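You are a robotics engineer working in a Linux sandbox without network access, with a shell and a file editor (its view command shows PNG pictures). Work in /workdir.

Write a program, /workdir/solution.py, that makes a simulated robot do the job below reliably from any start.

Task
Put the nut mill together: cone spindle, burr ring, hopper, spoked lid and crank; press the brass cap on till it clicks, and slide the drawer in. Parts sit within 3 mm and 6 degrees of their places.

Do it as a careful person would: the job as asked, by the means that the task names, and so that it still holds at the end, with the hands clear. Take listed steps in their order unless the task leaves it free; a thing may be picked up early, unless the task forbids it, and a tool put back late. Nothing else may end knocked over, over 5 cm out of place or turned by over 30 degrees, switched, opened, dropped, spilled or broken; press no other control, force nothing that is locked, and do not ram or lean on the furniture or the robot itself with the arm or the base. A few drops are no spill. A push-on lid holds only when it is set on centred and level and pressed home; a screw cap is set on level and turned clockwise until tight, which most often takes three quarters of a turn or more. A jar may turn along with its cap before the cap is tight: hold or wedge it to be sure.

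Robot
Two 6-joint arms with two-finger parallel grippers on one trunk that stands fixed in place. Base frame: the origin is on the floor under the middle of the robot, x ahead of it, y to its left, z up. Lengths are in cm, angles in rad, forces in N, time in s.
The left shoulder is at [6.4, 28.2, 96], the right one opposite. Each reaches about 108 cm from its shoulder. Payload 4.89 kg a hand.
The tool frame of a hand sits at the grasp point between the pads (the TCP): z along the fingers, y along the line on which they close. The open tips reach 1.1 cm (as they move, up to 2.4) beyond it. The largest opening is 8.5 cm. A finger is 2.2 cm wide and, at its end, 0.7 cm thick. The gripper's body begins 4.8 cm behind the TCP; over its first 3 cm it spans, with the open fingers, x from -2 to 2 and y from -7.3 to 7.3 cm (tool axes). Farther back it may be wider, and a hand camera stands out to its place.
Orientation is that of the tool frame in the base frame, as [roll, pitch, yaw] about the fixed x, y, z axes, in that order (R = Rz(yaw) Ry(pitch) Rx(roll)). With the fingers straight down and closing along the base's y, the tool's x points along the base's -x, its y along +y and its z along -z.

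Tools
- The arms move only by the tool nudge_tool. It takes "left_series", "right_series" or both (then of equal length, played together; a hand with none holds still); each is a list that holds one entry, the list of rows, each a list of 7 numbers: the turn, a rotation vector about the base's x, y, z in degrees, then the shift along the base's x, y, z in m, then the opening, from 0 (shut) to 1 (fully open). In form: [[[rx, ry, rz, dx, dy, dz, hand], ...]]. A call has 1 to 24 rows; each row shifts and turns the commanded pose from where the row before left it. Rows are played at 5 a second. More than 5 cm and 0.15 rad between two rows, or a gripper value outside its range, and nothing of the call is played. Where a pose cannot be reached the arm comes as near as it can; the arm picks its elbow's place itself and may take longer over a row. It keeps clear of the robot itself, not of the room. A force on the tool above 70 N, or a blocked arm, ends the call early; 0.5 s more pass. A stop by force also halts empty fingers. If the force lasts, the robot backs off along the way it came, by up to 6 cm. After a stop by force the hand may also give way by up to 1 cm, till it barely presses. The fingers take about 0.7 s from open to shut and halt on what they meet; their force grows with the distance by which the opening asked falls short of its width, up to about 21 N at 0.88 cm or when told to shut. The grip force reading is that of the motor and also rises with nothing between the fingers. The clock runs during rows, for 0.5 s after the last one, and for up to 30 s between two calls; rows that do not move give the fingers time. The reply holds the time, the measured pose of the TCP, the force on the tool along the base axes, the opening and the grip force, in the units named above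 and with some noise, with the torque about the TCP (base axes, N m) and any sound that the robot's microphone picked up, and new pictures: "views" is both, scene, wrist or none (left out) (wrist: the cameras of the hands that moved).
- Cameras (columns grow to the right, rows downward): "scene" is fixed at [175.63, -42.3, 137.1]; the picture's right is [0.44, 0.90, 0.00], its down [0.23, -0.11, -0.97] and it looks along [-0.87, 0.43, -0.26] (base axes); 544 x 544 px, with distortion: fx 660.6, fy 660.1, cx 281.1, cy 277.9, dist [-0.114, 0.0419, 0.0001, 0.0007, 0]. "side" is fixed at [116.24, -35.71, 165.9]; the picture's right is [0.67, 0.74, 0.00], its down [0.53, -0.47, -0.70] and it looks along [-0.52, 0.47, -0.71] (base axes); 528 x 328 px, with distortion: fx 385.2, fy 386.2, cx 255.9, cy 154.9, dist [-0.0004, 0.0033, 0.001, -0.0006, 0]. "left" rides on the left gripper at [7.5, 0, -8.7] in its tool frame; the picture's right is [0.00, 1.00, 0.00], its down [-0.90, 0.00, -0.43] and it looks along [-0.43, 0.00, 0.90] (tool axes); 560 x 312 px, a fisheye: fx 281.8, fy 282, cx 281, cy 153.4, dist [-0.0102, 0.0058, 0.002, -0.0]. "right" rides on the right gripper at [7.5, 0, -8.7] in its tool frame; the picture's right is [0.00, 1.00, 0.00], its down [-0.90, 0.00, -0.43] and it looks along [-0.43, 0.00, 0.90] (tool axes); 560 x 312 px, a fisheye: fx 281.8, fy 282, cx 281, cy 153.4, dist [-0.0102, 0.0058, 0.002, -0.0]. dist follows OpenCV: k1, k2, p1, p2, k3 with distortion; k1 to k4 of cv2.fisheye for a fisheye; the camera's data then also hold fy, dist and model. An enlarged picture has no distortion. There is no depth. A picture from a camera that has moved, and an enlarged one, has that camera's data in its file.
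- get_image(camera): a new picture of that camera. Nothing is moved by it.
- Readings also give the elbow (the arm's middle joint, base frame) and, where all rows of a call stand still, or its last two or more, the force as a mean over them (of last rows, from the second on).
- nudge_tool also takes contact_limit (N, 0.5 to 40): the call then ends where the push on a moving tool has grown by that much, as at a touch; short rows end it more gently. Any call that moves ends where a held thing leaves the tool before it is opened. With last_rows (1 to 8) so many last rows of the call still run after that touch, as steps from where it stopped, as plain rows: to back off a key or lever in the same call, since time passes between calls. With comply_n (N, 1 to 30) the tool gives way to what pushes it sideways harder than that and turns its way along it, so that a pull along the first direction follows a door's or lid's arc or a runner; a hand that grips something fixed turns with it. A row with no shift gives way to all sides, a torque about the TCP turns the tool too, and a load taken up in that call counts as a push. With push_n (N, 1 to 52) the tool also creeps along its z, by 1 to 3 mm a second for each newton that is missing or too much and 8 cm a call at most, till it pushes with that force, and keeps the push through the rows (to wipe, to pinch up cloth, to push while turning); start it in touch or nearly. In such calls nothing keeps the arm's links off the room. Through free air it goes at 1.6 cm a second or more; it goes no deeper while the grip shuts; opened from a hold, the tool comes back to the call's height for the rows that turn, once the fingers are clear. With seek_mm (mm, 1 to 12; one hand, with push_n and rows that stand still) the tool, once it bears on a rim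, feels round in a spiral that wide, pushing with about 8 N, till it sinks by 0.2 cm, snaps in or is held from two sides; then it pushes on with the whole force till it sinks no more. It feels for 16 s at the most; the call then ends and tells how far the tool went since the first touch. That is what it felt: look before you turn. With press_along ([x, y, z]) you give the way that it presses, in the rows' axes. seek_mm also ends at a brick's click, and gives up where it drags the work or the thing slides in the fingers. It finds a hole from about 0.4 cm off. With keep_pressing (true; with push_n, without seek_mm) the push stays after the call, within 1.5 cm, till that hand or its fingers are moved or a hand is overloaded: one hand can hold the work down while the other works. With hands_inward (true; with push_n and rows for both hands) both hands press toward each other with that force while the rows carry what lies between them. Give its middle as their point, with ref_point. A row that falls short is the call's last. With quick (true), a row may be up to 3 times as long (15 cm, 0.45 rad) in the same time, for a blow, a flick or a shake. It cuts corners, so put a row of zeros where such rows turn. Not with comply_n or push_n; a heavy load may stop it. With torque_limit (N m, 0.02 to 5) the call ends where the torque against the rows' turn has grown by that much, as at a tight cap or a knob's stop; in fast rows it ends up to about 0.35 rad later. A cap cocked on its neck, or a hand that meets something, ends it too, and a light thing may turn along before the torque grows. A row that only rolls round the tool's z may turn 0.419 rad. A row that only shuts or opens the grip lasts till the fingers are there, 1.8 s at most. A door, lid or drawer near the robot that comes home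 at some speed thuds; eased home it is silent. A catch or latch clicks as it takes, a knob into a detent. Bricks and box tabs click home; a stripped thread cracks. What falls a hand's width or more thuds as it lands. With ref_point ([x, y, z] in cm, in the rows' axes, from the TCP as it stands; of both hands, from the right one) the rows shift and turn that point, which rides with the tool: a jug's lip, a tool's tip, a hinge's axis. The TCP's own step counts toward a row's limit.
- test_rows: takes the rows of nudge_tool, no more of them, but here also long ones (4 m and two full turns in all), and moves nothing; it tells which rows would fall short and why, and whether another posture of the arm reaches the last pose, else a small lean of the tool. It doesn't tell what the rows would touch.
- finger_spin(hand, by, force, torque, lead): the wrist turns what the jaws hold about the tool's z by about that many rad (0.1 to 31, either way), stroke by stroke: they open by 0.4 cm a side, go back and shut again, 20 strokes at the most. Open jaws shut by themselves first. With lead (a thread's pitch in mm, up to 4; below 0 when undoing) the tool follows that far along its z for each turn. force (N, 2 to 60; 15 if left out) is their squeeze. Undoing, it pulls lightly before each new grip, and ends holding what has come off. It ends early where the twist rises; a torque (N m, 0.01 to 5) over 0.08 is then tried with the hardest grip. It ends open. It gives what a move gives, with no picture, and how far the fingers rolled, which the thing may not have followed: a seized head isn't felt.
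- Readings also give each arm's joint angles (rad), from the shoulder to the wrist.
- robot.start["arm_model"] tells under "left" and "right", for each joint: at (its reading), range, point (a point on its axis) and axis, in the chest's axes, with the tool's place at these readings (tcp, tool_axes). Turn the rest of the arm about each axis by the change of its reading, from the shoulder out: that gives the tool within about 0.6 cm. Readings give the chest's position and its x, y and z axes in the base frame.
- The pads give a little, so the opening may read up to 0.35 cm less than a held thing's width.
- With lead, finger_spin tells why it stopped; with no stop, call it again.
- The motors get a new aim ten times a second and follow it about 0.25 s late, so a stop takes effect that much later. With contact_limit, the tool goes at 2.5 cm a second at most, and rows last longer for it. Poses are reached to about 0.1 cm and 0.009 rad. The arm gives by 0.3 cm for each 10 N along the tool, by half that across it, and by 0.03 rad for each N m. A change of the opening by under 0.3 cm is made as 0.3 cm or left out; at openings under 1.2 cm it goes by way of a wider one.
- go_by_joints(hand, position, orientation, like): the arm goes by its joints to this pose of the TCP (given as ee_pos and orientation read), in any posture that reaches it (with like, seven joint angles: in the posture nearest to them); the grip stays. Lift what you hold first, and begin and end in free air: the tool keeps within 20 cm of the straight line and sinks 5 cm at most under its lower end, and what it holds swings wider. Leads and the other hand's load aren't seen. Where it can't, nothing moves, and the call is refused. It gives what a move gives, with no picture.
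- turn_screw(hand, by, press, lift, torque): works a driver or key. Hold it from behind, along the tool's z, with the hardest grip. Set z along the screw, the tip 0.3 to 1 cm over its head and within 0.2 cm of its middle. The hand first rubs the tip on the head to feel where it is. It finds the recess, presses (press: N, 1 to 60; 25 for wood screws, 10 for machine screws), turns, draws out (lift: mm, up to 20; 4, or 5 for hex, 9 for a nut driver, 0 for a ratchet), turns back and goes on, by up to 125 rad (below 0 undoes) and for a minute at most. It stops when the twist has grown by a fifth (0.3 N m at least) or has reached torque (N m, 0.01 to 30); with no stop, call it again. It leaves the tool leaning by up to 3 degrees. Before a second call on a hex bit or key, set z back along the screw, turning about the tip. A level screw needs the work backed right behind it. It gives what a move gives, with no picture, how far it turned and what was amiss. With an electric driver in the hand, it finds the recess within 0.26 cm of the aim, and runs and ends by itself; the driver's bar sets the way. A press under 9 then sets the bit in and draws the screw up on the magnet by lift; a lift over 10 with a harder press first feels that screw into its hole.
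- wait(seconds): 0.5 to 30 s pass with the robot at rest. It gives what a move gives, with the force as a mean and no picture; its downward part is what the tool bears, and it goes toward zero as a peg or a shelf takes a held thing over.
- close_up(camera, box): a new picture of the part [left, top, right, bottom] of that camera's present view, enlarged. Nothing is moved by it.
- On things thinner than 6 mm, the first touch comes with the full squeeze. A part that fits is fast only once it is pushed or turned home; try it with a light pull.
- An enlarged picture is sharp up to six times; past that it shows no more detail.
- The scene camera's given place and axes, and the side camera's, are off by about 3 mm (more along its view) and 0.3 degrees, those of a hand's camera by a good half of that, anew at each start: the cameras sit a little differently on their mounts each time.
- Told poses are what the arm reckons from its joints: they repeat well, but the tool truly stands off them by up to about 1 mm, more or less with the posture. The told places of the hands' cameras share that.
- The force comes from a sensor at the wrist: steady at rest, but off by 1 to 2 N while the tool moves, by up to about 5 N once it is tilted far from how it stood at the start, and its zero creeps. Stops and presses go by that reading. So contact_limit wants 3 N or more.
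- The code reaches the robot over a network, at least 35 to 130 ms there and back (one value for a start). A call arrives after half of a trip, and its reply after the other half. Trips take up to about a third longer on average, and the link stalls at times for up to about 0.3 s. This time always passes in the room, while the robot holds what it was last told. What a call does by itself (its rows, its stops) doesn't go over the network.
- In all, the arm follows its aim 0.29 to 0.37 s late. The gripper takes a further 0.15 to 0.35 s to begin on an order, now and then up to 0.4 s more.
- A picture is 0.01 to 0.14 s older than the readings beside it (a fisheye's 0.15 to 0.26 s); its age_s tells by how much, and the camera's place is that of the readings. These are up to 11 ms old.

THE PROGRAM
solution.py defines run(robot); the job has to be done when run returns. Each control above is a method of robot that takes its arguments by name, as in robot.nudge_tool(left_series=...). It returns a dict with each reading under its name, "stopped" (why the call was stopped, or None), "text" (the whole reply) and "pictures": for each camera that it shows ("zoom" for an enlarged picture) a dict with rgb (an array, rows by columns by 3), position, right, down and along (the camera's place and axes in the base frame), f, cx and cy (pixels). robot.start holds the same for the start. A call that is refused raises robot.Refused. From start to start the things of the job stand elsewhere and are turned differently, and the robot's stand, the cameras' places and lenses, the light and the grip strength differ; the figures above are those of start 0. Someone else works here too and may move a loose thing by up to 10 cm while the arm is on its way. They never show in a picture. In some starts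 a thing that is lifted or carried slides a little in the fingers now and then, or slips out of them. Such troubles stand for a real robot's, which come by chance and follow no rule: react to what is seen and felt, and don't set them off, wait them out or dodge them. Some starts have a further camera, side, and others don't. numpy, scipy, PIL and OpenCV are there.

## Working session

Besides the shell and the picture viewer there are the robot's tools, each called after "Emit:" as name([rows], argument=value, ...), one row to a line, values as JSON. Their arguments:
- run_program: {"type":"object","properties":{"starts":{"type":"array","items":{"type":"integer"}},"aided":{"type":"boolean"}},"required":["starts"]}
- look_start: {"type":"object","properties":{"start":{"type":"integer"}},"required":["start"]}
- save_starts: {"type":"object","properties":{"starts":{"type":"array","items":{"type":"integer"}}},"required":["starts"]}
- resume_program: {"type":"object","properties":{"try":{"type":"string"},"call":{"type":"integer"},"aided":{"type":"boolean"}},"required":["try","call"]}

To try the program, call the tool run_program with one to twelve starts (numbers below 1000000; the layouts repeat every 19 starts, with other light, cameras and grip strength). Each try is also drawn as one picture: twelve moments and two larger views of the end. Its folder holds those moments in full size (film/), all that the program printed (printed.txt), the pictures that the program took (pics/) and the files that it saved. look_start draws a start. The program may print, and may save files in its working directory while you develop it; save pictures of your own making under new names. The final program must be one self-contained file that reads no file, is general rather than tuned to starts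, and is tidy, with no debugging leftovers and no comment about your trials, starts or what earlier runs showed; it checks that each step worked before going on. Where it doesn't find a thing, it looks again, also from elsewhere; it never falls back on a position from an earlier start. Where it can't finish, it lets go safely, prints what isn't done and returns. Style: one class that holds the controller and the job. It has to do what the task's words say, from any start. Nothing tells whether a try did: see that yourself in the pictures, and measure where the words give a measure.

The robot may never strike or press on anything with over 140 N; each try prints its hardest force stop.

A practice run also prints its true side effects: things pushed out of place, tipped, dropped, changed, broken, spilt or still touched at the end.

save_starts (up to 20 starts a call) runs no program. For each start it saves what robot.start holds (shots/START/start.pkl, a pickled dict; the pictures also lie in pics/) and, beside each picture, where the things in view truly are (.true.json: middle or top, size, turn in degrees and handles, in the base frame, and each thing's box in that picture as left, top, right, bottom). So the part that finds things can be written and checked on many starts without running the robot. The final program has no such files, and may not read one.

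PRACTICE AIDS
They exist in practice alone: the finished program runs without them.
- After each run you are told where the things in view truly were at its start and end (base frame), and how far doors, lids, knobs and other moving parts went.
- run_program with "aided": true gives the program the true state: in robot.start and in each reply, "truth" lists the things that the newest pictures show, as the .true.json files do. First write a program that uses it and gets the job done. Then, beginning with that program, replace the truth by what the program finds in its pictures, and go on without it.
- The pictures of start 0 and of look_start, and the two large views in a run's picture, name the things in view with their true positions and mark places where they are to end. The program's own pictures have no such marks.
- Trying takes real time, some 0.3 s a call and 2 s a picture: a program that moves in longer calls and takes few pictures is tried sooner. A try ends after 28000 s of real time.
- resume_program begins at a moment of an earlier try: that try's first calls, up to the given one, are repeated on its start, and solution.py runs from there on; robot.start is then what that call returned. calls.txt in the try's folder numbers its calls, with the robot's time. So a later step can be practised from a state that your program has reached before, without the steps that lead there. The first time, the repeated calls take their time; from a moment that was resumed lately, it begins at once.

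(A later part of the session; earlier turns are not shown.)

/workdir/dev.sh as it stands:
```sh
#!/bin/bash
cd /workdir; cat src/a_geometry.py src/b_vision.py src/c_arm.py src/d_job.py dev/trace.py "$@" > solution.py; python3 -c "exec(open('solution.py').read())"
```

```bash
cd /workdir; cat dev/trace.py | head -70; tail -25 runs/044_start176/log.txt | cut -c1-200; tail -5 runs/044_start176/calls.txt | cut -c1-250
```

```text
import pickle, time, traceback
np.set_printoptions(precision=2, suppress=True, linewidth=170)
NAMES={'nut mill case':'case','cone spindle':'spindle','burr ring':'ring','hopper':'hopper','spoked lid':'lid','crank':'crank','mill drawer':'drawer','brass cap':'cap','spindle block':'block'}
def topose(n,t):
    T=turn(z=t['yaw']-(90 if n in('case','drawer','ring') else 0));T[:3,3]=t['centre'];T[2,3]=t['foot_top_z'][0]
    if n=='crank':T[:3,3]-=4.05*T[:3,0]
    if n=='drawer':T[:3,3]-=1.85*T[:3,0]
    return T
def desc(p): return f"{p[:3,3]} yaw {bearing(p[:3,0]):.1f} lean {lean(p):.1f}"
_fit=fit; LOG=dict(n=0,who=None,on=False)
def fit(model,pose,views,spread,frame=None,bodies=()):
    r=_fit(model,pose,views,spread,frame,bodies)
    name=next((n for n in SHAPES if SHAPES[n] is model),'other')
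    if 'mute' in LOG: LOG['mute'].append(views)
    elif len(views)==5: print(f'   far {name} {r.support:.2f}')
    else:
        LOG['n']+=1
        print(f"   fit{LOG['n']:03d} {name} sup {r.support:.2f} {desc(r.pose)} d {r.pose[:3,3]-pose[:3,3]} r {turn_between(pose,r.pose)}")
        vs=pack(views)
        pickle.dump(dict(name=name,pose=pose,views=vs,spread=spread,frame=frame,bodies=[(next((n for n in SHAPES if SHAPES[n] is m),'other'),p) for m,p in bodies],out=r.pose,support=r.support,tool=LOG['who'].tool(),opening=LOG['who'].readings[LOG['who'].hand+'_opening']),open(f"fit{LOG['n']:03d}.pkl",'wb'))
    return r
def pack(vs): return [dict(camera=v.camera,focal=v.focal,centre=v.centre,balls=v.balls,jpg=cv2.imencode('.png',v.rgb)[1]) for v in vs]
class Traced(MillAssembler):
    def __init__(s,robot):
        super().__init__(robot); LOG['who']=s; s.truth={}; s.note(robot.start)
    def note(s,rep):
        tr=rep.get('truth')
        if tr:
            for t in (tr['things'] if isinstance(tr,dict) else tr):
                if t['name'] in NAMES: s.truth[NAMES[t['name']]]=topose(NAMES[t['name']],t)
    def play(s,tools,**o):
        h0=s.heard; held=s.held
        try: r=super().play(tools,**o)
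        except Setback:
            p=s.tool()@s.in_hand; print(f"!SLIP {held} at {desc(p)} case {s.parts['case'][:2,3] if 'case' in s.parts else ''} heard {s.heard[len(h0):]}"); raise
        L=s.readings; h=s.hand
        if r or 'push_n' in o: print(f"   t{L['time']:.0f} {list(o.values())} stop={r and r[8:].replace('the force on the tool changed by as much as was asked','touch').split(';')[0]} p {s.tool()[:3,3]} off {s.tool()[:3,3]-tools[-1][:3,3]} F {L[h+'_contact_force']} T {L[h+'_wrist_torque']} op {L[h+'_opening']}")
        if r and 'short' in r: print('!SHORT',L['text'][:300].replace('\n',' '),L[h+'_joint angles'],'aim',tools[-1][:3,3],'head',bearing(s.tool()[:3,1])+90,'tilt',np.degrees(np.arcsin(s.tool()[2,0])))
        if s.heard!=h0: print('   >> heard',s.heard)
        return r
    def route(s,goal):
        r=super().route(goal); c,g=s.strain(r)
        if g.min()<0.6: print(f"   ROUTE gap {g.min():.1f} at row {g.argmin()}/{len(r)} held {s.held}")
        return r
    def reach(s,name,p):
        T=s.parts[name]@p.hold; G=p.goal@p.hold
        print(f"PLAN {name} t{s.readings['time']:.0f} {p.hand} head {bearing(T[:3,1])+90:.0f}->{bearing(G[:3,1])+90:.0f} tilt {np.degrees(np.arcsin(T[2,0])):.0f}->{np.degrees(np.arcsin(G[2,0])):.0f} cost {p.cost:.1f} goal {desc(p.goal)}")
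        super().reach(name,p)
    def inspect(s,name,spread):
        super().inspect(name,spread); o=s.off_place(name,DRAWER_HOME if name=='drawer' else SEATS[name].place); print('SEAT',name,o[:3,3],round(lean(o),1))
    def examine(s,name,guess):
        LOG['mute']=[]; r=super().examine(name,guess); got=LOG.pop('mute')
        if got:
            s.ne=getattr(s,'ne',0)+1; pickle.dump(dict(name=name,guess=guess,parts=dict(s.parts),out=r.pose,support=r.support,views=pack(got[0])),open(f'exam{s.ne}.pkl','wb'))
        print('EXAM',getattr(s,'ne',0),name,'guess',desc(guess),'-> %.2f'%r.support,desc(r.pose)); return r
    def survey(s):
        vs=super().survey(); s.ns=getattr(s,'ns',0)+1
        pickle.dump(pack(vs),open(f'survey{s.ns}.pkl','wb')); return vs
    def take_stock(s):
        t=time.process_time()
        try: super().take_stock()
        finally: s.after_stock(t)
    def after_stock(s,t):
        print('STOCK cpu',round(time.process_time()-t,1),'t',s.readings['time'],{h:e[:3,3] for h,e in s.camera_error.items()})
        for n,p in s.parts.items(): print('  ',n,desc(p))
        pickle.dump((s.parts,s.clutter.data,s.camera_error,s.mounted,s.work_area),open(f'stock{s.ns}.pkl','wb'))
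SETBACKS_ALLOWED=4
import builtins
   case [69.33  6.19 90.  ] yaw 172.5 lean 0.0
   spindle [69.3   6.21 95.08] yaw 82.6 lean 0.1
   ring [69.31  6.18 97.3 ] yaw 172.3 lean 1.1
   hopper [69.22  6.3  98.48] yaw 7.3 lean 0.2
   drawer [59.88 24.39 90.  ] yaw 12.8 lean 0.0
   crank [66.36 40.91 90.  ] yaw -125.2 lean 0.0
   block [75.91 24.77 90.  ] yaw 64.2 lean 0.0
   cap [59.02  9.18 90.  ] yaw 0.0 lean 0.0
   lid [ 62.66 -13.88  90.04] yaw 68.4 lean 0.0
PLAN lid t746 right head 113->113 tilt 25->25 cost 1.2 goal [ 69.29   6.21 103.25] yaw 67.6 lean 0.0
   fit079 lid sup 0.96 [ 62.51 -13.91  90.05] yaw 67.0 lean 0.0 d [-0.15 -0.03  0.01] r [-0.   -0.   -1.39]
   fit080 lid sup 0.94 [ 62.45 -13.88  90.05] yaw 67.2 lean 0.0 d [-0.07  0.02 -0.  ] r [-0.   0.   0.2]
   fit081 lid sup 0.85 [ 62.36 -13.89  93.11] yaw 67.5 lean 0.3 d [-0.02  0.01  0.01] r [0.01 0.18 0.25]
   fit082 lid sup 0.83 [ 62.36 -13.88  93.09] yaw 66.8 lean 0.3 d [-0.02  0.01  0.7 ] r [ 0.05  0.2  -0.5 ]
   fit083 lid sup 0.45 [ 62.28 -13.64  91.73] yaw 67.3 lean 3.6 d [-0.1   0.26  0.14] r [3.24 1.61 0.05]
   fit084 lid sup 0.84 [ 62.36 -13.89  93.1 ] yaw 67.2 lean 0.3 d [ 0.14 -0.38  0.31] r [-9.19 -3.61 -0.05]
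   fit085 lid sup 0.84 [ 62.36 -13.89  93.1 ] yaw 67.6 lean 0.3 d [-0.18  0.4   0.23] r [9.18 4.   0.33]
   fit086 lid sup 0.58 [ 62.31 -13.72  92.7 ] yaw 66.5 lean 8.5 d [ 0.25 -0.6  -0.17] r [-10.67  -4.34  -0.47]
   fit087 lid sup 0.45 [ 62.71 -14.72  93.14] yaw 65.2 lean 20.6 d [ 0.01 -0.06  0.12] r [-0.58 -0.13 -0.17]
   fit088 lid sup 0.49 [ 62.14 -13.31  92.35] yaw 63.2 lean 24.3 d [ 0.24 -0.57 -0.67] r [-5.51 -1.62 -1.41]
   fit089 lid sup 0.45 [ 62.75 -14.81  93.24] yaw 65.5 lean 23.3 d [-0.08  0.19  0.01] r [6.13 2.77 0.7 ]
!SLIP lid at [ 67.19 -11.47 101.46] yaw 67.5 lean 0.3 case [69.33  6.19] heard 
Setback: the lid slipped out of the fingers.
Not done: mounting the lid, mounting the crank, mounting the cap, mounting the drawer, shutting the drawer
MEM 391 cpu 285
363 791.2 s nudge_tool
364 791.4 s close_up
365 795.8 s nudge_tool
366 798.7 s nudge_tool
367 803.0 s nudge_tool
```

```bash
cd /workdir; sed -i '/^SETBACKS_ALLOWED=4/d' dev/trace.py; tail -12 dev/trace.py; ./dev.sh; rm -f log.txt
```

```text
        print('STOCK cpu',round(time.process_time()-t,1),'t',s.readings['time'],{h:e[:3,3] for h,e in s.camera_error.items()})
        for n,p in s.parts.items(): print('  ',n,desc(p))
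        pickle.dump((s.parts,s.clutter.data,s.camera_error,s.mounted,s.work_area),open(f'stock{s.ns}.pkl','wb'))
import builtins
FULL=open('log.txt','w'); BRIEF=[]
def print(*a):
    l=' '.join(map(str,a)); FULL.write(l+'\n'); FULL.flush()
    if l.startswith(('Setback','Not done','Traceback','!')): builtins.print(f"t{LOG['who'].readings['time']:.0f}",l)
def run(robot):
    try: Traced(robot).assemble()
    except Exception: print('Traceback '+traceback.format_exc()[-900:])
    import resource; print('MEM',resource.getrusage(resource.RUSAGE_SELF).ru_maxrss//1024,'cpu',round(time.process_time()))
```

Emit:
run_program(starts=[176,178,179,180,181,182,183,184,185])

```text
start 176: the program ran to its end; ended at 573 s after 270 calls; force stops 0; side effects: none; picture: runs/045_start176/film.png
truly, at the start (base frame, cm): nut mill case middle [69.3, 6.2, 94.2], turned -98.0 degrees; cone spindle middle [75.8, 24.8, 97.1], turned -116.0 degrees; burr ring middle [55.6, -4.4, 91.2], turned -62.0 degrees; hopper middle [74.0, -8.4, 92.7], turned -94.0 degrees; spoked lid middle [59.1, -18.2, 91.3], turned -79.0 degrees; crank middle [64.0, 37.6, 92.0], turned -125.0 degrees; mill drawer middle [61.7, 24.8, 92.2], turned 103.0 degrees; brass cap middle [59.0, 9.1, 90.9], turned -111.0 degrees; teaspoon middle [83.5, -17.0, 90.7], turned -82.0 degrees
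truly, at the end (base frame, cm): nut mill case middle [69.3, 6.2, 94.2], turned -98.0 degrees; cone spindle middle [69.3, 6.1, 101.7], turned -95.0 degrees; burr ring middle [69.2, 6.1, 98.5], turned -97.0 degrees; hopper middle [69.2, 6.1, 101.2], turned -86.0 degrees; spoked lid middle [69.3, 6.2, 104.6], turned -88.0 degrees; crank middle [68.9, 2.0, 107.8], turned -95.0 degrees; mill drawer middle [66.8, 6.6, 93.2], turned -98.0 degrees; brass cap middle [69.3, 6.1, 108.3], turned -115.0 degrees
truly, parts that move: hanging ring turns from -80 (shut) to 80 (open) degrees: -0 at the start, -0 to -0 on the way, -0 at the end; kitchen scale tare button slides from 0 (shut) to 2 (open) mm: -0 at the start, -0 to -0 on the way, -0 at the end

start 178: the program ran to its end; ended at 721 s after 333 calls; force stops 0; side effects: none; picture: runs/045_start178/film.png
truly, at the start (base frame, cm): nut mill case middle [78.9, 14.5, 94.2], turned -93.0 degrees; cone spindle middle [79.7, 31.3, 97.1], turned -127.0 degrees; burr ring middle [65.6, 5.5, 91.2], turned -63.0 degrees; hopper middle [78.6, -1.9, 92.7], turned -156.0 degrees; spoked lid middle [65.4, -15.7, 91.3], turned 100.0 degrees; crank middle [90.5, 18.8, 92.0], turned -88.0 degrees; mill drawer middle [64.5, 19.3, 92.2], turned -9.0 degrees; brass cap middle [76.5, 38.9, 90.9], turned -51.0 degrees; spindle block middle [79.7, 31.3, 90.9], turned -127.0 degrees
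truly, at the end (base frame, cm): nut mill case middle [78.9, 14.5, 94.2], turned -93.0 degrees; cone spindle middle [78.9, 14.5, 101.7], turned -94.0 degrees; burr ring middle [79.0, 14.5, 98.5], turned -93.0 degrees; hopper middle [79.0, 14.5, 101.2], turned -158.0 degrees; spoked lid middle [79.0, 14.5, 104.6], turned 109.0 degrees; crank middle [78.7, 10.3, 107.8], turned -94.0 degrees; mill drawer middle [76.4, 14.6, 93.2], turned -93.0 degrees; brass cap middle [78.9, 14.4, 108.3], turned -55.0 degrees
truly, parts that move: kitchen scale tare button slides from 0 (shut) to 2 (open) mm: -0 at the start, -0 to -0 on the way, -0 at the end
t190 Setback: the ring is not where it was.

start 179: the program ran to its end; ended at 1070 s after 464 calls; force stops 0; side effects: none; picture: runs/045_start179/film.png
truly, at the start (base frame, cm): nut mill case middle [75.7, -3.6, 94.2], turned 93.0 degrees; cone spindle middle [80.5, 15.8, 97.1], turned -61.0 degrees; burr ring middle [61.8, -1.5, 91.2], turned 138.0 degrees; hopper middle [77.8, -21.8, 92.7], turned -17.0 degrees; spoked lid middle [64.1, -18.4, 91.3], turned 170.0 degrees; crank middle [67.1, 25.3, 92.0], turned 124.0 degrees; mill drawer middle [66.2, 11.2, 92.2], turned 97.0 degrees; brass cap middle [59.7, 34.4, 90.9], turned -179.0 degrees; spindle block middle [80.5, 15.8, 90.9], turned -61.0 degrees
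truly, at the end (base frame, cm): nut mill case middle [75.7, -3.3, 94.2], turned -157.0 degrees; cone spindle middle [75.6, -3.3, 101.7], turned 102.0 degrees; burr ring middle [75.7, -3.3, 98.5], turned -157.0 degrees; hopper middle [75.6, -3.3, 101.2], turned -6.0 degrees; spoked lid middle [75.7, -3.3, 104.6], turned 175.0 degrees; crank middle [71.5, -4.3, 107.8], turned -168.0 degrees; mill drawer middle [74.7, -0.9, 93.2], turned -157.0 degrees; brass cap middle [75.6, -3.3, 108.3], turned 178.0 degrees
truly, parts that move: kitchen scale tare button slides from 0 (shut) to 2 (open) mm: -0 at the start, -0 to -0 on the way, -0 at the end
t202 !SLIP spindle at [76.72  6.24 99.06] yaw 25.8 lean 0.5 case [75.61 -3.39] heard 
t202 Setback: the spindle slipped out of the fingers.
t411 !SHORT time: 410.6 left_ee_pos: [75.65, 21.56, 96.81] left_orientation: [-2.684, -0.93, -3.016] left_contact_force: [-1.4, 1.5, -0.4] left_wrist_torque: [-0.31, -0.03, 0.26] left_opening: 2.64 left_finger_force: 0.0 left_joint angles: [-0.068, 1.292, 0.0, 0.021, 0.401, 1.068, 0.04] left_elbow: [46.8, 43.99 [-0.068, 1.292, 0.0, 0.021, 0.401, 1.068, 0.04] aim [ 76.23  21.71 101.08] head 208.73810211769663 tilt 53.28507494716656
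t411 Setback: the hand met something.
t412 !SHORT time: 412.1 left_ee_pos: [75.44, 21.55, 98.13] left_orientation: [-2.684, -0.928, -3.007] left_contact_force: [-0.9, 1.5, -0.1] left_wrist_torque: [-0.28, -0.02, 0.2] left_opening: 2.64 left_finger_force: 0.1 left_joint angles: [-0.07, 1.26, 0.0, 0.052, 0.403, 1.061, 0.045] left_elbow: [46.39, 44.1, [-0.07, 1.26, 0.0, 0.052, 0.403, 1.061, 0.045] aim [ 75.65  21.56 101.81] head 209.22453124556267 tilt 53.17048338814038

start 180: the program ran to its end; ended at 571 s after 268 calls; force stops 0; side effects: none; picture: runs/045_start180/film.png
truly, at the start (base frame, cm): nut mill case middle [64.0, 2.0, 94.2], turned -90.0 degrees; cone spindle middle [70.0, 15.7, 97.1], turned -125.0 degrees; burr ring middle [47.1, -0.5, 91.2], turned 124.0 degrees; hopper middle [59.7, -11.7, 92.7], turned -166.0 degrees; spoked lid middle [52.8, -26.5, 91.3], turned 95.0 degrees; crank middle [63.5, 31.9, 92.0], turned 58.0 degrees; mill drawer middle [54.2, 16.8, 92.2], turned -88.0 degrees; brass cap middle [50.4, 30.1, 90.9], turned -65.0 degrees
truly, at the end (base frame, cm): nut mill case middle [64.0, 2.0, 94.2], turned -90.0 degrees; cone spindle middle [64.0, 2.0, 101.7], turned -90.0 degrees; burr ring middle [64.0, 2.0, 98.5], turned 90.0 degrees; hopper middle [64.0, 1.9, 101.2], turned -169.0 degrees; spoked lid middle [64.0, 2.0, 104.6], turned 88.0 degrees; crank middle [64.0, 6.2, 107.8], turned 90.0 degrees; mill drawer middle [61.5, 1.9, 93.2], turned -90.0 degrees; brass cap middle [64.0, 2.1, 108.3], turned -66.0 degrees
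truly, parts that move: hanging ring turns from -80 (shut) to 80 (open) degrees: -0 at the start, -0 to -0 on the way, -0 at the end; kitchen scale tare button slides from 0 (shut) to 2 (open) mm: -0 at the start, -0 to -0 on the way, -0 at the end

start 181: the program ran to its end; ended at 746 s after 339 calls; force stops 0; side effects: none; picture: runs/045_start181/film.png
truly, at the start (base frame, cm): nut mill case middle [67.1, 12.3, 94.2], turned -109.0 degrees; cone spindle middle [72.8, 27.4, 97.1], turned -82.0 degrees; burr ring middle [53.1, 11.5, 91.2], turned -126.0 degrees; hopper middle [62.7, -3.2, 92.7], turned -84.0 degrees; spoked lid middle [60.8, -18.0, 91.3], turned 82.0 degrees; crank middle [59.5, 47.7, 92.0], turned -95.0 degrees; mill drawer middle [57.6, 29.9, 92.2], turned -102.0 degrees; brass cap middle [49.2, 45.9, 90.9], turned 134.0 degrees; teaspoon middle [78.5, -12.0, 90.7], turned -82.0 degrees; spindle block middle [72.8, 27.4, 90.9], turned -82.0 degrees; dried date middle [80.2, 4.4, 91.5], turned -95.0 degrees; kitchen scale tare button middle [88.4, -16.5, 91.9], slid to -0.0 (shut 0.0, open 0.2); dried date middle [82.3, 4.3, 91.4], turned -88.0 degrees; date dish middle [82.5, 4.5, 91.4], turned -90.0 degrees
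truly, at the end (base frame, cm): nut mill case middle [67.1, 12.3, 94.2], turned -109.0 degrees; cone spindle middle [67.0, 12.3, 101.7], turned -108.0 degrees; burr ring middle [67.0, 12.3, 98.5], turned -110.0 degrees; hopper middle [67.0, 12.3, 101.2], turned -76.0 degrees; spoked lid middle [67.0, 12.3, 104.6], turned 86.0 degrees; crank middle [65.7, 8.3, 107.8], turned -108.0 degrees; mill drawer middle [64.7, 13.2, 93.2], turned -109.0 degrees; brass cap middle [67.0, 12.2, 108.3], turned 146.0 degrees
truly, parts that move: kitchen scale tare button slides from 0 (shut) to 2 (open) mm: -0 at the start, -0 to -0 on the way, -0 at the end
t304 Setback: the lid is not where it was.

start 182: the program ran to its end; ended at 590 s after 269 calls; force stops 0; side effects: none; picture: runs/045_start182/film.png
truly, at the start (base frame, cm): nut mill case middle [60.4, -3.0, 94.2], turned 172.0 degrees; cone spindle middle [77.8, 7.7, 97.1], turned -92.0 degrees; burr ring middle [75.9, -6.2, 91.2], turned -103.0 degrees; hopper middle [71.8, -22.8, 92.7], turned -62.0 degrees; spoked lid middle [55.2, -22.6, 91.3], turned -40.0 degrees; crank middle [68.8, 27.7, 92.0], turned 30.0 degrees; mill drawer middle [59.6, 12.4, 92.2], turned -81.0 degrees; brass cap middle [63.3, 35.5, 90.9], turned 74.0 degrees
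truly, at the end (base frame, cm): nut mill case middle [60.4, -3.0, 94.2], turned 172.0 degrees; cone spindle middle [60.4, -3.0, 101.7], turned -96.0 degrees; burr ring middle [60.4, -2.9, 98.5], turned 172.0 degrees; hopper middle [60.3, -2.9, 101.2], turned -56.0 degrees; spoked lid middle [60.3, -2.9, 104.6], turned -37.0 degrees; crank middle [64.5, -3.4, 107.8], turned -6.0 degrees; mill drawer middle [60.9, -0.5, 93.2], turned 172.0 degrees; brass cap middle [60.4, -3.0, 108.3], turned 67.0 degrees
truly, parts that move: hanging ring turns from -80 (shut) to 80 (open) degrees: -0 at the start, -0 to -0 on the way, -0 at the end; kitchen scale tare button slides from 0 (shut) to 2 (open) mm: -0 at the start, -0 to -0 on the way, -0 at the end

start 183: the program ran to its end; ended at 561 s after 266 calls; force stops 0; side effects: none; picture: runs/045_start183/film.png
truly, at the start (base frame, cm): nut mill case middle [69.7, 6.5, 94.2], turned -54.0 degrees; cone spindle middle [84.6, 14.3, 97.1], turned -102.0 degrees; burr ring middle [64.9, -10.0, 91.2], turned -147.0 degrees; hopper middle [83.1, -15.5, 92.7], turned 93.0 degrees; spoked lid middle [70.8, -21.0, 91.3], turned 87.0 degrees; crank middle [78.1, 25.7, 92.0], turned -159.0 degrees; mill drawer middle [66.2, 24.0, 92.2], turned -1.0 degrees; brass cap middle [85.3, 35.9, 90.9], turned -102.0 degrees
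truly, at the end (base frame, cm): nut mill case middle [69.7, 6.5, 94.2], turned -54.0 degrees; cone spindle middle [69.7, 6.4, 101.7], turned -144.0 degrees; burr ring middle [69.7, 6.4, 98.5], turned 126.0 degrees; hopper middle [69.7, 6.5, 101.2], turned 98.0 degrees; spoked lid middle [69.7, 6.4, 104.6], turned 91.0 degrees; crank middle [72.3, 3.0, 107.8], turned -54.0 degrees; mill drawer middle [67.7, 5.0, 93.2], turned -54.0 degrees; brass cap middle [69.8, 6.3, 108.3], turned -110.0 degrees
truly, parts that move: hanging ring turns from -80 (shut) to 80 (open) degrees: -0 at the start, -0 to -0 on the way, -0 at the end; kitchen scale tare button slides from 0 (shut) to 2 (open) mm: -0 at the start, -0 to -0 on the way, -0 at the end

start 184: the program ran to its end; ended at 602 s after 272 calls; force stops 0; side effects: none; picture: runs/045_start184/film.png
truly, at the start (base frame, cm): nut mill case middle [63.9, 4.7, 94.2], turned -93.0 degrees; cone spindle middle [72.0, 17.3, 97.1], turned -95.0 degrees; burr ring middle [49.4, -7.3, 91.2], turned 117.0 degrees; hopper middle [61.3, -11.8, 92.7], turned -99.0 degrees; spoked lid middle [64.8, -26.0, 91.3], turned -156.0 degrees; crank middle [56.4, 26.7, 92.0], turned -106.0 degrees; mill drawer middle [50.1, 10.2, 92.2], turned 172.0 degrees; brass cap middle [54.6, 35.9, 90.9], turned -73.0 degrees
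truly, at the end (base frame, cm): nut mill case middle [63.9, 4.7, 94.2], turned -93.0 degrees; cone spindle middle [63.9, 4.7, 101.7], turned -92.0 degrees; burr ring middle [63.9, 4.7, 98.5], turned 87.0 degrees; hopper middle [63.9, 4.7, 101.2], turned -102.0 degrees; spoked lid middle [63.9, 4.7, 104.6], turned -146.0 degrees; crank middle [63.7, 0.5, 107.8], turned -92.0 degrees; mill drawer middle [61.3, 4.7, 93.2], turned -93.0 degrees; brass cap middle [63.8, 4.6, 108.3], turned -76.0 degrees
truly, parts that move: hanging ring turns from -80 (shut) to 80 (open) degrees: -0 at the start, -0 to -0 on the way, -0 at the end; kitchen scale tare button slides from 0 (shut) to 2 (open) mm: -0 at the start, -0 to -0 on the way, -0 at the end

start 185: the program ran to its end; ended at 1024 s after 475 calls; force stops 0; side effects: none; picture: runs/045_start185/film.png
truly, at the start (base frame, cm): nut mill case middle [71.3, -6.5, 94.2], turned -105.0 degrees; cone spindle middle [84.3, 10.4, 97.1], turned -108.0 degrees; burr ring middle [58.0, -9.8, 91.2], turned -65.0 degrees; hopper middle [77.9, -28.7, 92.7], turned 19.0 degrees; spoked lid middle [62.9, -29.0, 91.3], turned 93.0 degrees; crank middle [87.4, 20.2, 92.0], turned 166.0 degrees; mill drawer middle [66.8, 17.9, 92.2], turned -70.0 degrees; brass cap middle [74.8, 29.5, 90.9], turned 113.0 degrees
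truly, at the end (base frame, cm): nut mill case middle [71.3, -6.5, 94.2], turned -105.0 degrees; cone spindle middle [71.3, -6.6, 101.7], turned -104.0 degrees; burr ring middle [71.3, -6.5, 98.5], turned -105.0 degrees; hopper middle [71.3, -6.5, 101.2], turned 21.0 degrees; spoked lid middle [71.3, -6.5, 104.6], turned 98.0 degrees; crank middle [70.3, -10.6, 107.8], turned -104.0 degrees; mill drawer middle [68.8, -5.9, 93.2], turned -105.0 degrees; brass cap middle [71.3, -6.6, 108.3], turned 177.0 degrees
truly, parts that move: hanging ring turns from -80 (shut) to 80 (open) degrees: -0 at the start, -0 to -0 on the way, -0 at the end; kitchen scale tare button slides from 0 (shut) to 2 (open) mm: -0 at the start, -0 to -0 on the way, -0 at the end
t371 !SLIP crank at [91.53 19.35 93.06] yaw 166.3 lean 0.1 case [71.19 -6.41] heard 
t371 Setback: the crank slipped out of the fingers.
t580 Setback: the cap is not where it was.
t775 !SLIP drawer at [68.68 18.63 92.95] yaw -160.0 lean 0.0 case [71.23 -6.57] heard 
t775 Setback: the drawer slipped out of the fingers.
```

```bash
cd /workdir; grep -n -v "   fit\|   far" runs/045_start179/log.txt | cut -c1-230 | sed -n 12,75p; cat src/c_arm.py
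```

```text
34:PLAN spindle t167 left head 14->8 tilt 25->25 cost 0.8 goal [75.61 -3.39 95.06] yaw 23.2 lean 0.0
38:!SLIP spindle at [76.72  6.24 99.06] yaw 25.8 lean 0.5 case [75.61 -3.39] heard 
39:Setback: the spindle slipped out of the fingers.
85:EXAM 1 spindle guess [77.28  9.82 92.11] yaw 42.0 lean 98.5 -> 0.78 [77.12  9.83 91.95] yaw 40.8 lean 96.5
86:STOCK cpu 111.7 t 317.3 {'left': array([ 0.19, -0.12,  0.05]), 'right': array([ 0.07, -0.04, -0.22])}
87:   case [75.67 -3.15 90.  ] yaw 113.4 lean 0.0
88:   hopper [ 77.83 -21.64  90.  ] yaw 0.0 lean 0.0
89:   lid [ 64.12 -18.23  90.  ] yaw 79.7 lean 0.0
90:   drawer [64.3  10.79 90.  ] yaw 7.4 lean 0.0
91:   crank [69.43 21.82 90.  ] yaw 124.0 lean 0.0
92:   block [80.7  15.73 90.  ] yaw 29.6 lean 0.0
93:   ring [61.84 -1.35 90.  ] yaw 47.9 lean 0.0
94:   cap [59.72 34.26 90.  ] yaw 0.0 lean 0.0
95:   spindle [77.12  9.83 91.95] yaw 40.8 lean 96.5
97:PLAN spindle t340 left head 222->208 tilt 37->37 cost 59.1 goal [77.54 21.63 91.89] yaw 26.9 lean 96.5
118:   ROUTE gap 0.4 at row 11/12 held spindle
128:   t405 [4.0] stop=in row 10 (left hand): touch p [73.58 19.62 94.1 ] off [ 0.   -0.02  8.51] F [-1.1, 1.8, 1.0] T [-0.28, -0.07, 0.26] op 1.2
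129:   t411 [6.0] stop=fell short p [75.65 21.56 96.81] off [-0.58 -0.15 -4.27] F [-1.4, 1.5, -0.4] T [-0.31, -0.03, 0.26] op 2.64
130:!SHORT time: 410.6 left_ee_pos: [75.65, 21.56, 96.81] left_orientation: [-2.684, -0.93, -3.016] left_contact_force: [-1.4, 1.5, -0.4] left_wrist_torque: [-0.31, -0.03, 0.26] left_opening: 2.64 left_finger_force: 0.0 left_joint
131:Setback: the hand met something.
132:   t412 [10] stop=fell short p [75.44 21.55 98.13] off [-0.21 -0.01 -3.68] F [-0.9, 1.5, -0.1] T [-0.28, -0.02, 0.2] op 2.64
133:!SHORT time: 412.1 left_ee_pos: [75.44, 21.55, 98.13] left_orientation: [-2.684, -0.928, -3.007] left_contact_force: [-0.9, 1.5, -0.1] left_wrist_torque: [-0.28, -0.02, 0.2] left_opening: 2.64 left_finger_force: 0.1 left_joint
175:EXAM 2 spindle guess [76.92 20.86 91.62] yaw 25.7 lean 95.1 -> 0.70 [76.99 20.67 92.03] yaw 19.5 lean 96.8
176:STOCK cpu 81.3 t 522.3 {'left': array([ 0.19, -0.12,  0.05]), 'right': array([ 0.07, -0.04, -0.22])}
177:   case [75.66 -3.14 90.  ] yaw 113.4 lean 0.0
178:   hopper [ 77.81 -21.61  90.  ] yaw 0.0 lean 0.0
179:   lid [ 64.11 -18.18  90.  ] yaw 79.6 lean 0.0
180:   drawer [64.25 10.76 90.  ] yaw 7.0 lean 0.0
181:   crank [69.42 21.82 90.  ] yaw 124.2 lean 0.0
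182:   block [80.69 15.72 90.  ] yaw 29.7 lean 0.0
183:   ring [61.84 -1.32 90.  ] yaw 47.7 lean 0.0
184:   cap [59.7  34.23 90.  ] yaw 0.0 lean 0.0
185:   spindle [76.99 20.67 92.03] yaw 19.5 lean 96.8
187:PLAN drawer t542 left head 187->210 tilt -30->-30 cost 11.6 goal [60.03 19.98 90.  ] yaw 30.0 lean 0.0
208:   t607 [4.0] stop=in row 21 (left hand): touch p [60.55 20.2  93.49] off [-0.01  0.01  6.91] F [0.9, -0.4, 1.3] T [0.04, 0.25, 0.06] op 7.2
209:EXAM 3 drawer guess [60.03 19.97 89.91] yaw 30.3 lean 0.2 -> 0.89 [59.99 19.91 89.97] yaw 30.3 lean 0.5
210:PLAN spindle t623 right head 209->-7 tilt -36->55 cost 4.0 goal [75.66 -3.34 95.19] yaw 23.4 lean 0.0
232:   t686 [4.0] stop=in row 20 (right hand): touch p [ 73.74  -3.12 102.4 ] off [ 0.02 -0.02  0.26] F [1.4, -2.1, 4.2] T [0.11, 0.51, 0.29] op 1.2
235:SEAT spindle [-0.03 -0.    0.03] 0.2
236:PLAN ring t693 right head -72->-7 tilt 35->35 cost 2.0 goal [75.75 -3.24 97.37] yaw 113.4 lean 0.0
248:   t737 [4.0] stop=in row 19 (right hand): touch p [ 75.37  -3.24 101.12] off [0.01 0.04 0.2 ] F [1.5, -0.2, 2.1] T [-0.05, 0.25, 0.05] op 5.16
252:SEAT ring [ 0.01  0.   -0.03] 0.1
253:PLAN hopper t744 right head -30->-22 tilt 25->25 cost 2.5 goal [75.76 -3.24 98.52] yaw 8.3 lean 0.0
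286:   t795 [4.0] stop=in row 19 (right hand): touch p [ 76.77   1.57 105.57] off [0.03 0.02 0.24] F [0.7, -0.8, 1.7] T [0.14, 0.17, 0.04] op 0.36
289:SEAT hopper [-0.01  0.05 -0.05] 0.1
290:PLAN lid t802 right head -40->-37 tilt 25->25 cost 1.2 goal [ 75.75  -3.28 103.3 ] yaw 83.3 lean 0.0
313:   t853 [4.0] stop=in row 11 (right hand): touch p [ 75.36  -3.07 107.28] off [ 0.01 -0.01  0.24] F [0.7, -1.1, 1.2] T [0.06, 0.09, 0.07] op 2.48
316:SEAT lid [ 0.01 -0.03  0.03] 0.2
319:PLAN crank t860 left head 184->252 tilt 45->45 cost 5.1 goal [ 75.82  -3.33 106.08] yaw -167.9 lean 0.0
334:   t910 [4.0] stop=in row 6 (left hand): touch p [ 76.08  -2.23 108.77] off [ 0.01 -0.01  0.36] F [-0.8, 1.0, 0.2] T [-0.21, -0.1, 0.09] op 2.48
337:SEAT crank [ 0.02 -0.01  0.06] 3.6
338:PLAN cap t917 left head 30->27 tilt 25->25 cost 2.7 goal [ 75.56  -3.4  107.6 ] yaw -2.7 lean 0.0
345:   t958 [4.0] stop=in row 15 (left hand): touch p [ 75.22  -3.53 110.53] off [-0.05 -0.03  0.23] F [0.2, -0.1, 0.9] T [0.05, 0.02, 0.04] op 2.08
346:   t960 [10, [0, 0, -1]] stop=None p [ 75.17  -3.52 110.5 ] off [-0.07 -0.01 -0.01] F [0.6, 0.1, 9.7] T [0.02, -0.02, 0.01] op 2.08
347:   t963 [15, [0, 0, -1]] stop=None p [ 75.24  -3.5  110.39] off [ 0.03  0.02 -0.12] F [0.5, -0.4, 14.0] T [0.09, -0.03, 0.02] op 2.08
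348:   >> heard snap
361:SEAT cap [-0.03  0.06 -0.2 ] 1.0
362:PLAN drawer t976 left head 210->-67 tilt 31->30 cost 1.2 goal [73.68  1.46 91.24] yaw 113.3 lean 0.0
376:PLAN drawer t1034 left head -66->-67 tilt 45->45 cost 0.7 goal [75.91 -3.96 91.05] yaw 113.3 lean 0.0
379:   t1058 [6] stop=in row 24 (left hand): touch p [72.04  5.22 94.16] off [-0.34  1.1  -0.04] F [-0.2, 1.7, -0.9] T [-0.17, -0.06, -0.03] op 3.2
382:SEAT drawer [-0.01 -0.05 -0.02] 0.0
383:MEM 460 cpu 529
# ---------------------------------------------------------------- the arm and the hand

ARM_BASE = np.array([6.0, 42.0, 96.0])
UPPER_ARM, FOREARM, WRIST_OFFSET, WRIST_LINK, HAND_LENGTH = 42.5, 39.2, 13.4, 10.0, 24.2
FULL_OPENING = 8.5
CAMERA_TILT = 25.5
CAMERA = shift(7.5, 0, -8.8) @ turn(y=-CAMERA_TILT) @ turn(z=90)


def hand_turn(heading, tilt):
    """Fingers down with the camera toward `heading`, then swung that way by `tilt`."""
    return turn(z=heading) @ turn(y=-tilt) @ turn(x=180)


def tip_reach(opening):
    """How far the fingertips stand out beyond the TCP."""
    return np.sqrt(5.7 ** 2 - (opening / 2 - 0.47) ** 2) - 3.23


def hand_balls(opening):
    """Balls (x, y, z, radius) in the tool frame that fill out the hand."""
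    w, tip = opening / 2, tip_reach(opening)
    balls = [(x, w + 0.4, tip - z, 0.45) for x in (-0.7, 0, 0.7) for z in (0.4, 1.1, 1.9, 2.7, 3.5)]
    balls += [(x, w + 0.85, tip - z, 0.65) for x in (-0.35, 0.35) for z in (1.3, 2.4, 3.5)]
    for t in np.linspace(0, 1, 5):
        inner = np.array([w + 0.8, tip - 4.6]) * (1 - t) + np.array([1.3, -7.7]) * t
        outer = np.array([w + 1.8 + 3.6 * t, tip - 4.3 - 4.2 * t])
        if opening > 4:
            outer[0] -= (w - 2) * t
        balls += [(x, *inner, 0.8) for x in (-1.2, 0, 1.2)]
        balls += [(x, *outer, 0.85) for x in (-0.6, 0.6)]
    balls += [(0, 1.9, -6.8, 2.0), (0, 4.3, -7.8, 1.5)]
    balls += [(x, -y, z, r) for x, y, z, r in balls]
    balls += [(0, 0, -6.8, 2.0), (8.0, 0, -9.9, 1.9), (5.3, 0, -11.0, 0.9)]
    return np.array(balls + [(0, 0, -z, 4.6) for z in (12, 15, 19, 23, 27)])


def posture(hand, tools):
    """For a stack of tool poses: the room left to the arm's limits, the bearing of the arm's
    plane, and balls along its wrist and forearm. The room is below zero out of reach."""
    base = ARM_BASE * [1, SIDE[hand], 1]
    x_axis, z_axis = tools[:, :3, 0], tools[:, :3, 2]
    wrist = tools[:, :3, 3] - HAND_LENGTH * z_axis - base
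    out = np.maximum(np.hypot(wrist[:, 0], wrist[:, 1]), WRIST_OFFSET)
    swing = np.arctan2(wrist[:, 1], wrist[:, 0]) + SIDE[hand] * np.arcsin(WRIST_OFFSET / out)
    ahead = np.c_[np.cos(swing), np.sin(swing), 0 * swing]
    across = np.cross(UP, ahead)
    link = unit(np.cross(z_axis, across))
    end = wrist - WRIST_LINK * link + SIDE[hand] * WRIST_OFFSET * across
    span = np.linalg.norm(end, axis=1)
    cos = (UPPER_ARM ** 2 + span ** 2 - FOREARM ** 2) / (2 * UPPER_ARM * span)
    rise = np.arctan2(end[:, 2], (end * ahead).sum(axis=1)) + np.arccos(np.clip(cos, -1, 1))
    elbow = UPPER_ARM * (np.cos(rise)[:, None] * ahead + np.sin(rise)[:, None] * UP)
    roll = np.degrees(np.arccos(np.clip(-(x_axis * link).sum(axis=1), -1, 1)))
    room = np.min([UPPER_ARM + FOREARM - 0.8 - span, span - 24, (171 - roll) / 3,
                   (0.85 - np.abs((z_axis * across).sum(axis=1))) * 40], axis=0)
    joint = wrist - WRIST_LINK * link
    centres = [wrist - link * t for t in (5, 10, 12)] + [(joint + end) / 2, end]
    centres += [end + (elbow - end) * t for t in (0.15, 0.3, 0.5)]
    centres = np.stack(centres, axis=1) + base
    return room, np.degrees(swing), np.concatenate([centres, 0 * centres[..., :1] + 5.2], axis=2)


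def carried(tools, balls):
    """The balls' places for a stack of tool poses."""
    centres = balls[:, :3] @ tools[:, :3, :3].transpose(0, 2, 1) + tools[:, None, :3, 3]
    return np.concatenate([centres, 0 * centres[..., :1] + balls[:, 3:]], axis=2)


def winding(hand, tools):
    """The hand's heading, counted on through the range that the wrist can turn."""
    middle = posture(hand, tools)[1] + 180
    return middle + wrap(bearing(tools[:, :3, 1].T) + 90 - middle)


def between(hand, start, end, fractions):
    """Tool poses along a straight move that turns the way round that the wrist can go."""
    ends = np.array([start, end])
    heading = winding(hand, ends)
    first, last = (turn(z=-h) @ pose for h, pose in zip(heading, ends))
    t = np.array(fractions)[:, None]
    swings = Rotation.from_rotvec((heading[0] + t * (heading[1] - heading[0])) * UP, degrees=True)
    tilts = Rotation.from_rotvec(t * turn_between(first, last), degrees=True)
    tools = np.tile(start, (len(t), 1, 1))
    tools[:, :3, :3] = (swings * tilts).as_matrix() @ first[:3, :3]
    tools[:, :3, 3] += t * (end - start)[:3, 3]
    return tools


def straight(hand, start, end, step=3.0, angle=7.0):
    """The poses of a straight move in steps of at most the given size, without the start."""
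    turns = Rotation.from_matrix(between(hand, start, end, np.linspace(0, 1, 9))[:, :3, :3])
    swept = 8 * np.degrees((turns[1:] * turns[:-1].inv()).magnitude().max())
    count = int(max(np.linalg.norm(end[:3, 3] - start[:3, 3]) / step, swept / angle)) + 1
    return between(hand, start, end, np.arange(1, count + 1) / count)


def raised(pose, *heights):
    return np.array([shift(z=height) @ pose for height in heights])


def way_out(tool):
    """The poses by which the hand leaves a part: back along its fingers, then up."""
    back = tool @ shift(z=-4)
    return [tool, tool @ shift(z=-2), back, shift(z=7 - (back - tool)[2, 3]) @ back]


def cheapest_way(stops, rates, true_cost):
    """The legs of a cheap way from the first of the stops to the second. A leg's cost is guessed
    from the rates per length at its ends and middle, and worked out once it looks worth taking."""
    fit_ones = np.r_[0, 1, 2 + np.argsort(rates[2:])[:300]]
    places, ends = stops[fit_ones], rates[fit_ones]
    middles = rates[cKDTree(stops).query((places[:, None] + places) / 2)[1]]
    lengths = np.linalg.norm(places[:, None] - places, axis=2) + 1
    costs = lengths * (ends[:, None] + middles + ends) / 3
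    known = np.zeros(costs.shape, bool)
    while True:
        before, way = dijkstra(costs, indices=0, return_predecessors=True)[1], [1]
        while way[0] > 0:
            way.insert(0, before[way[0]])
        fresh = [leg for leg in zip(way, way[1:]) if not known[leg]]
        if not fresh:
            return list(zip(fit_ones[way], fit_ones[way[1:]]))
        for i, j in fresh:
            costs[i, j], known[i, j] = true_cost(fit_ones[i], fit_ones[j]) + 1, True
        costs[~known] *= 1.005
```

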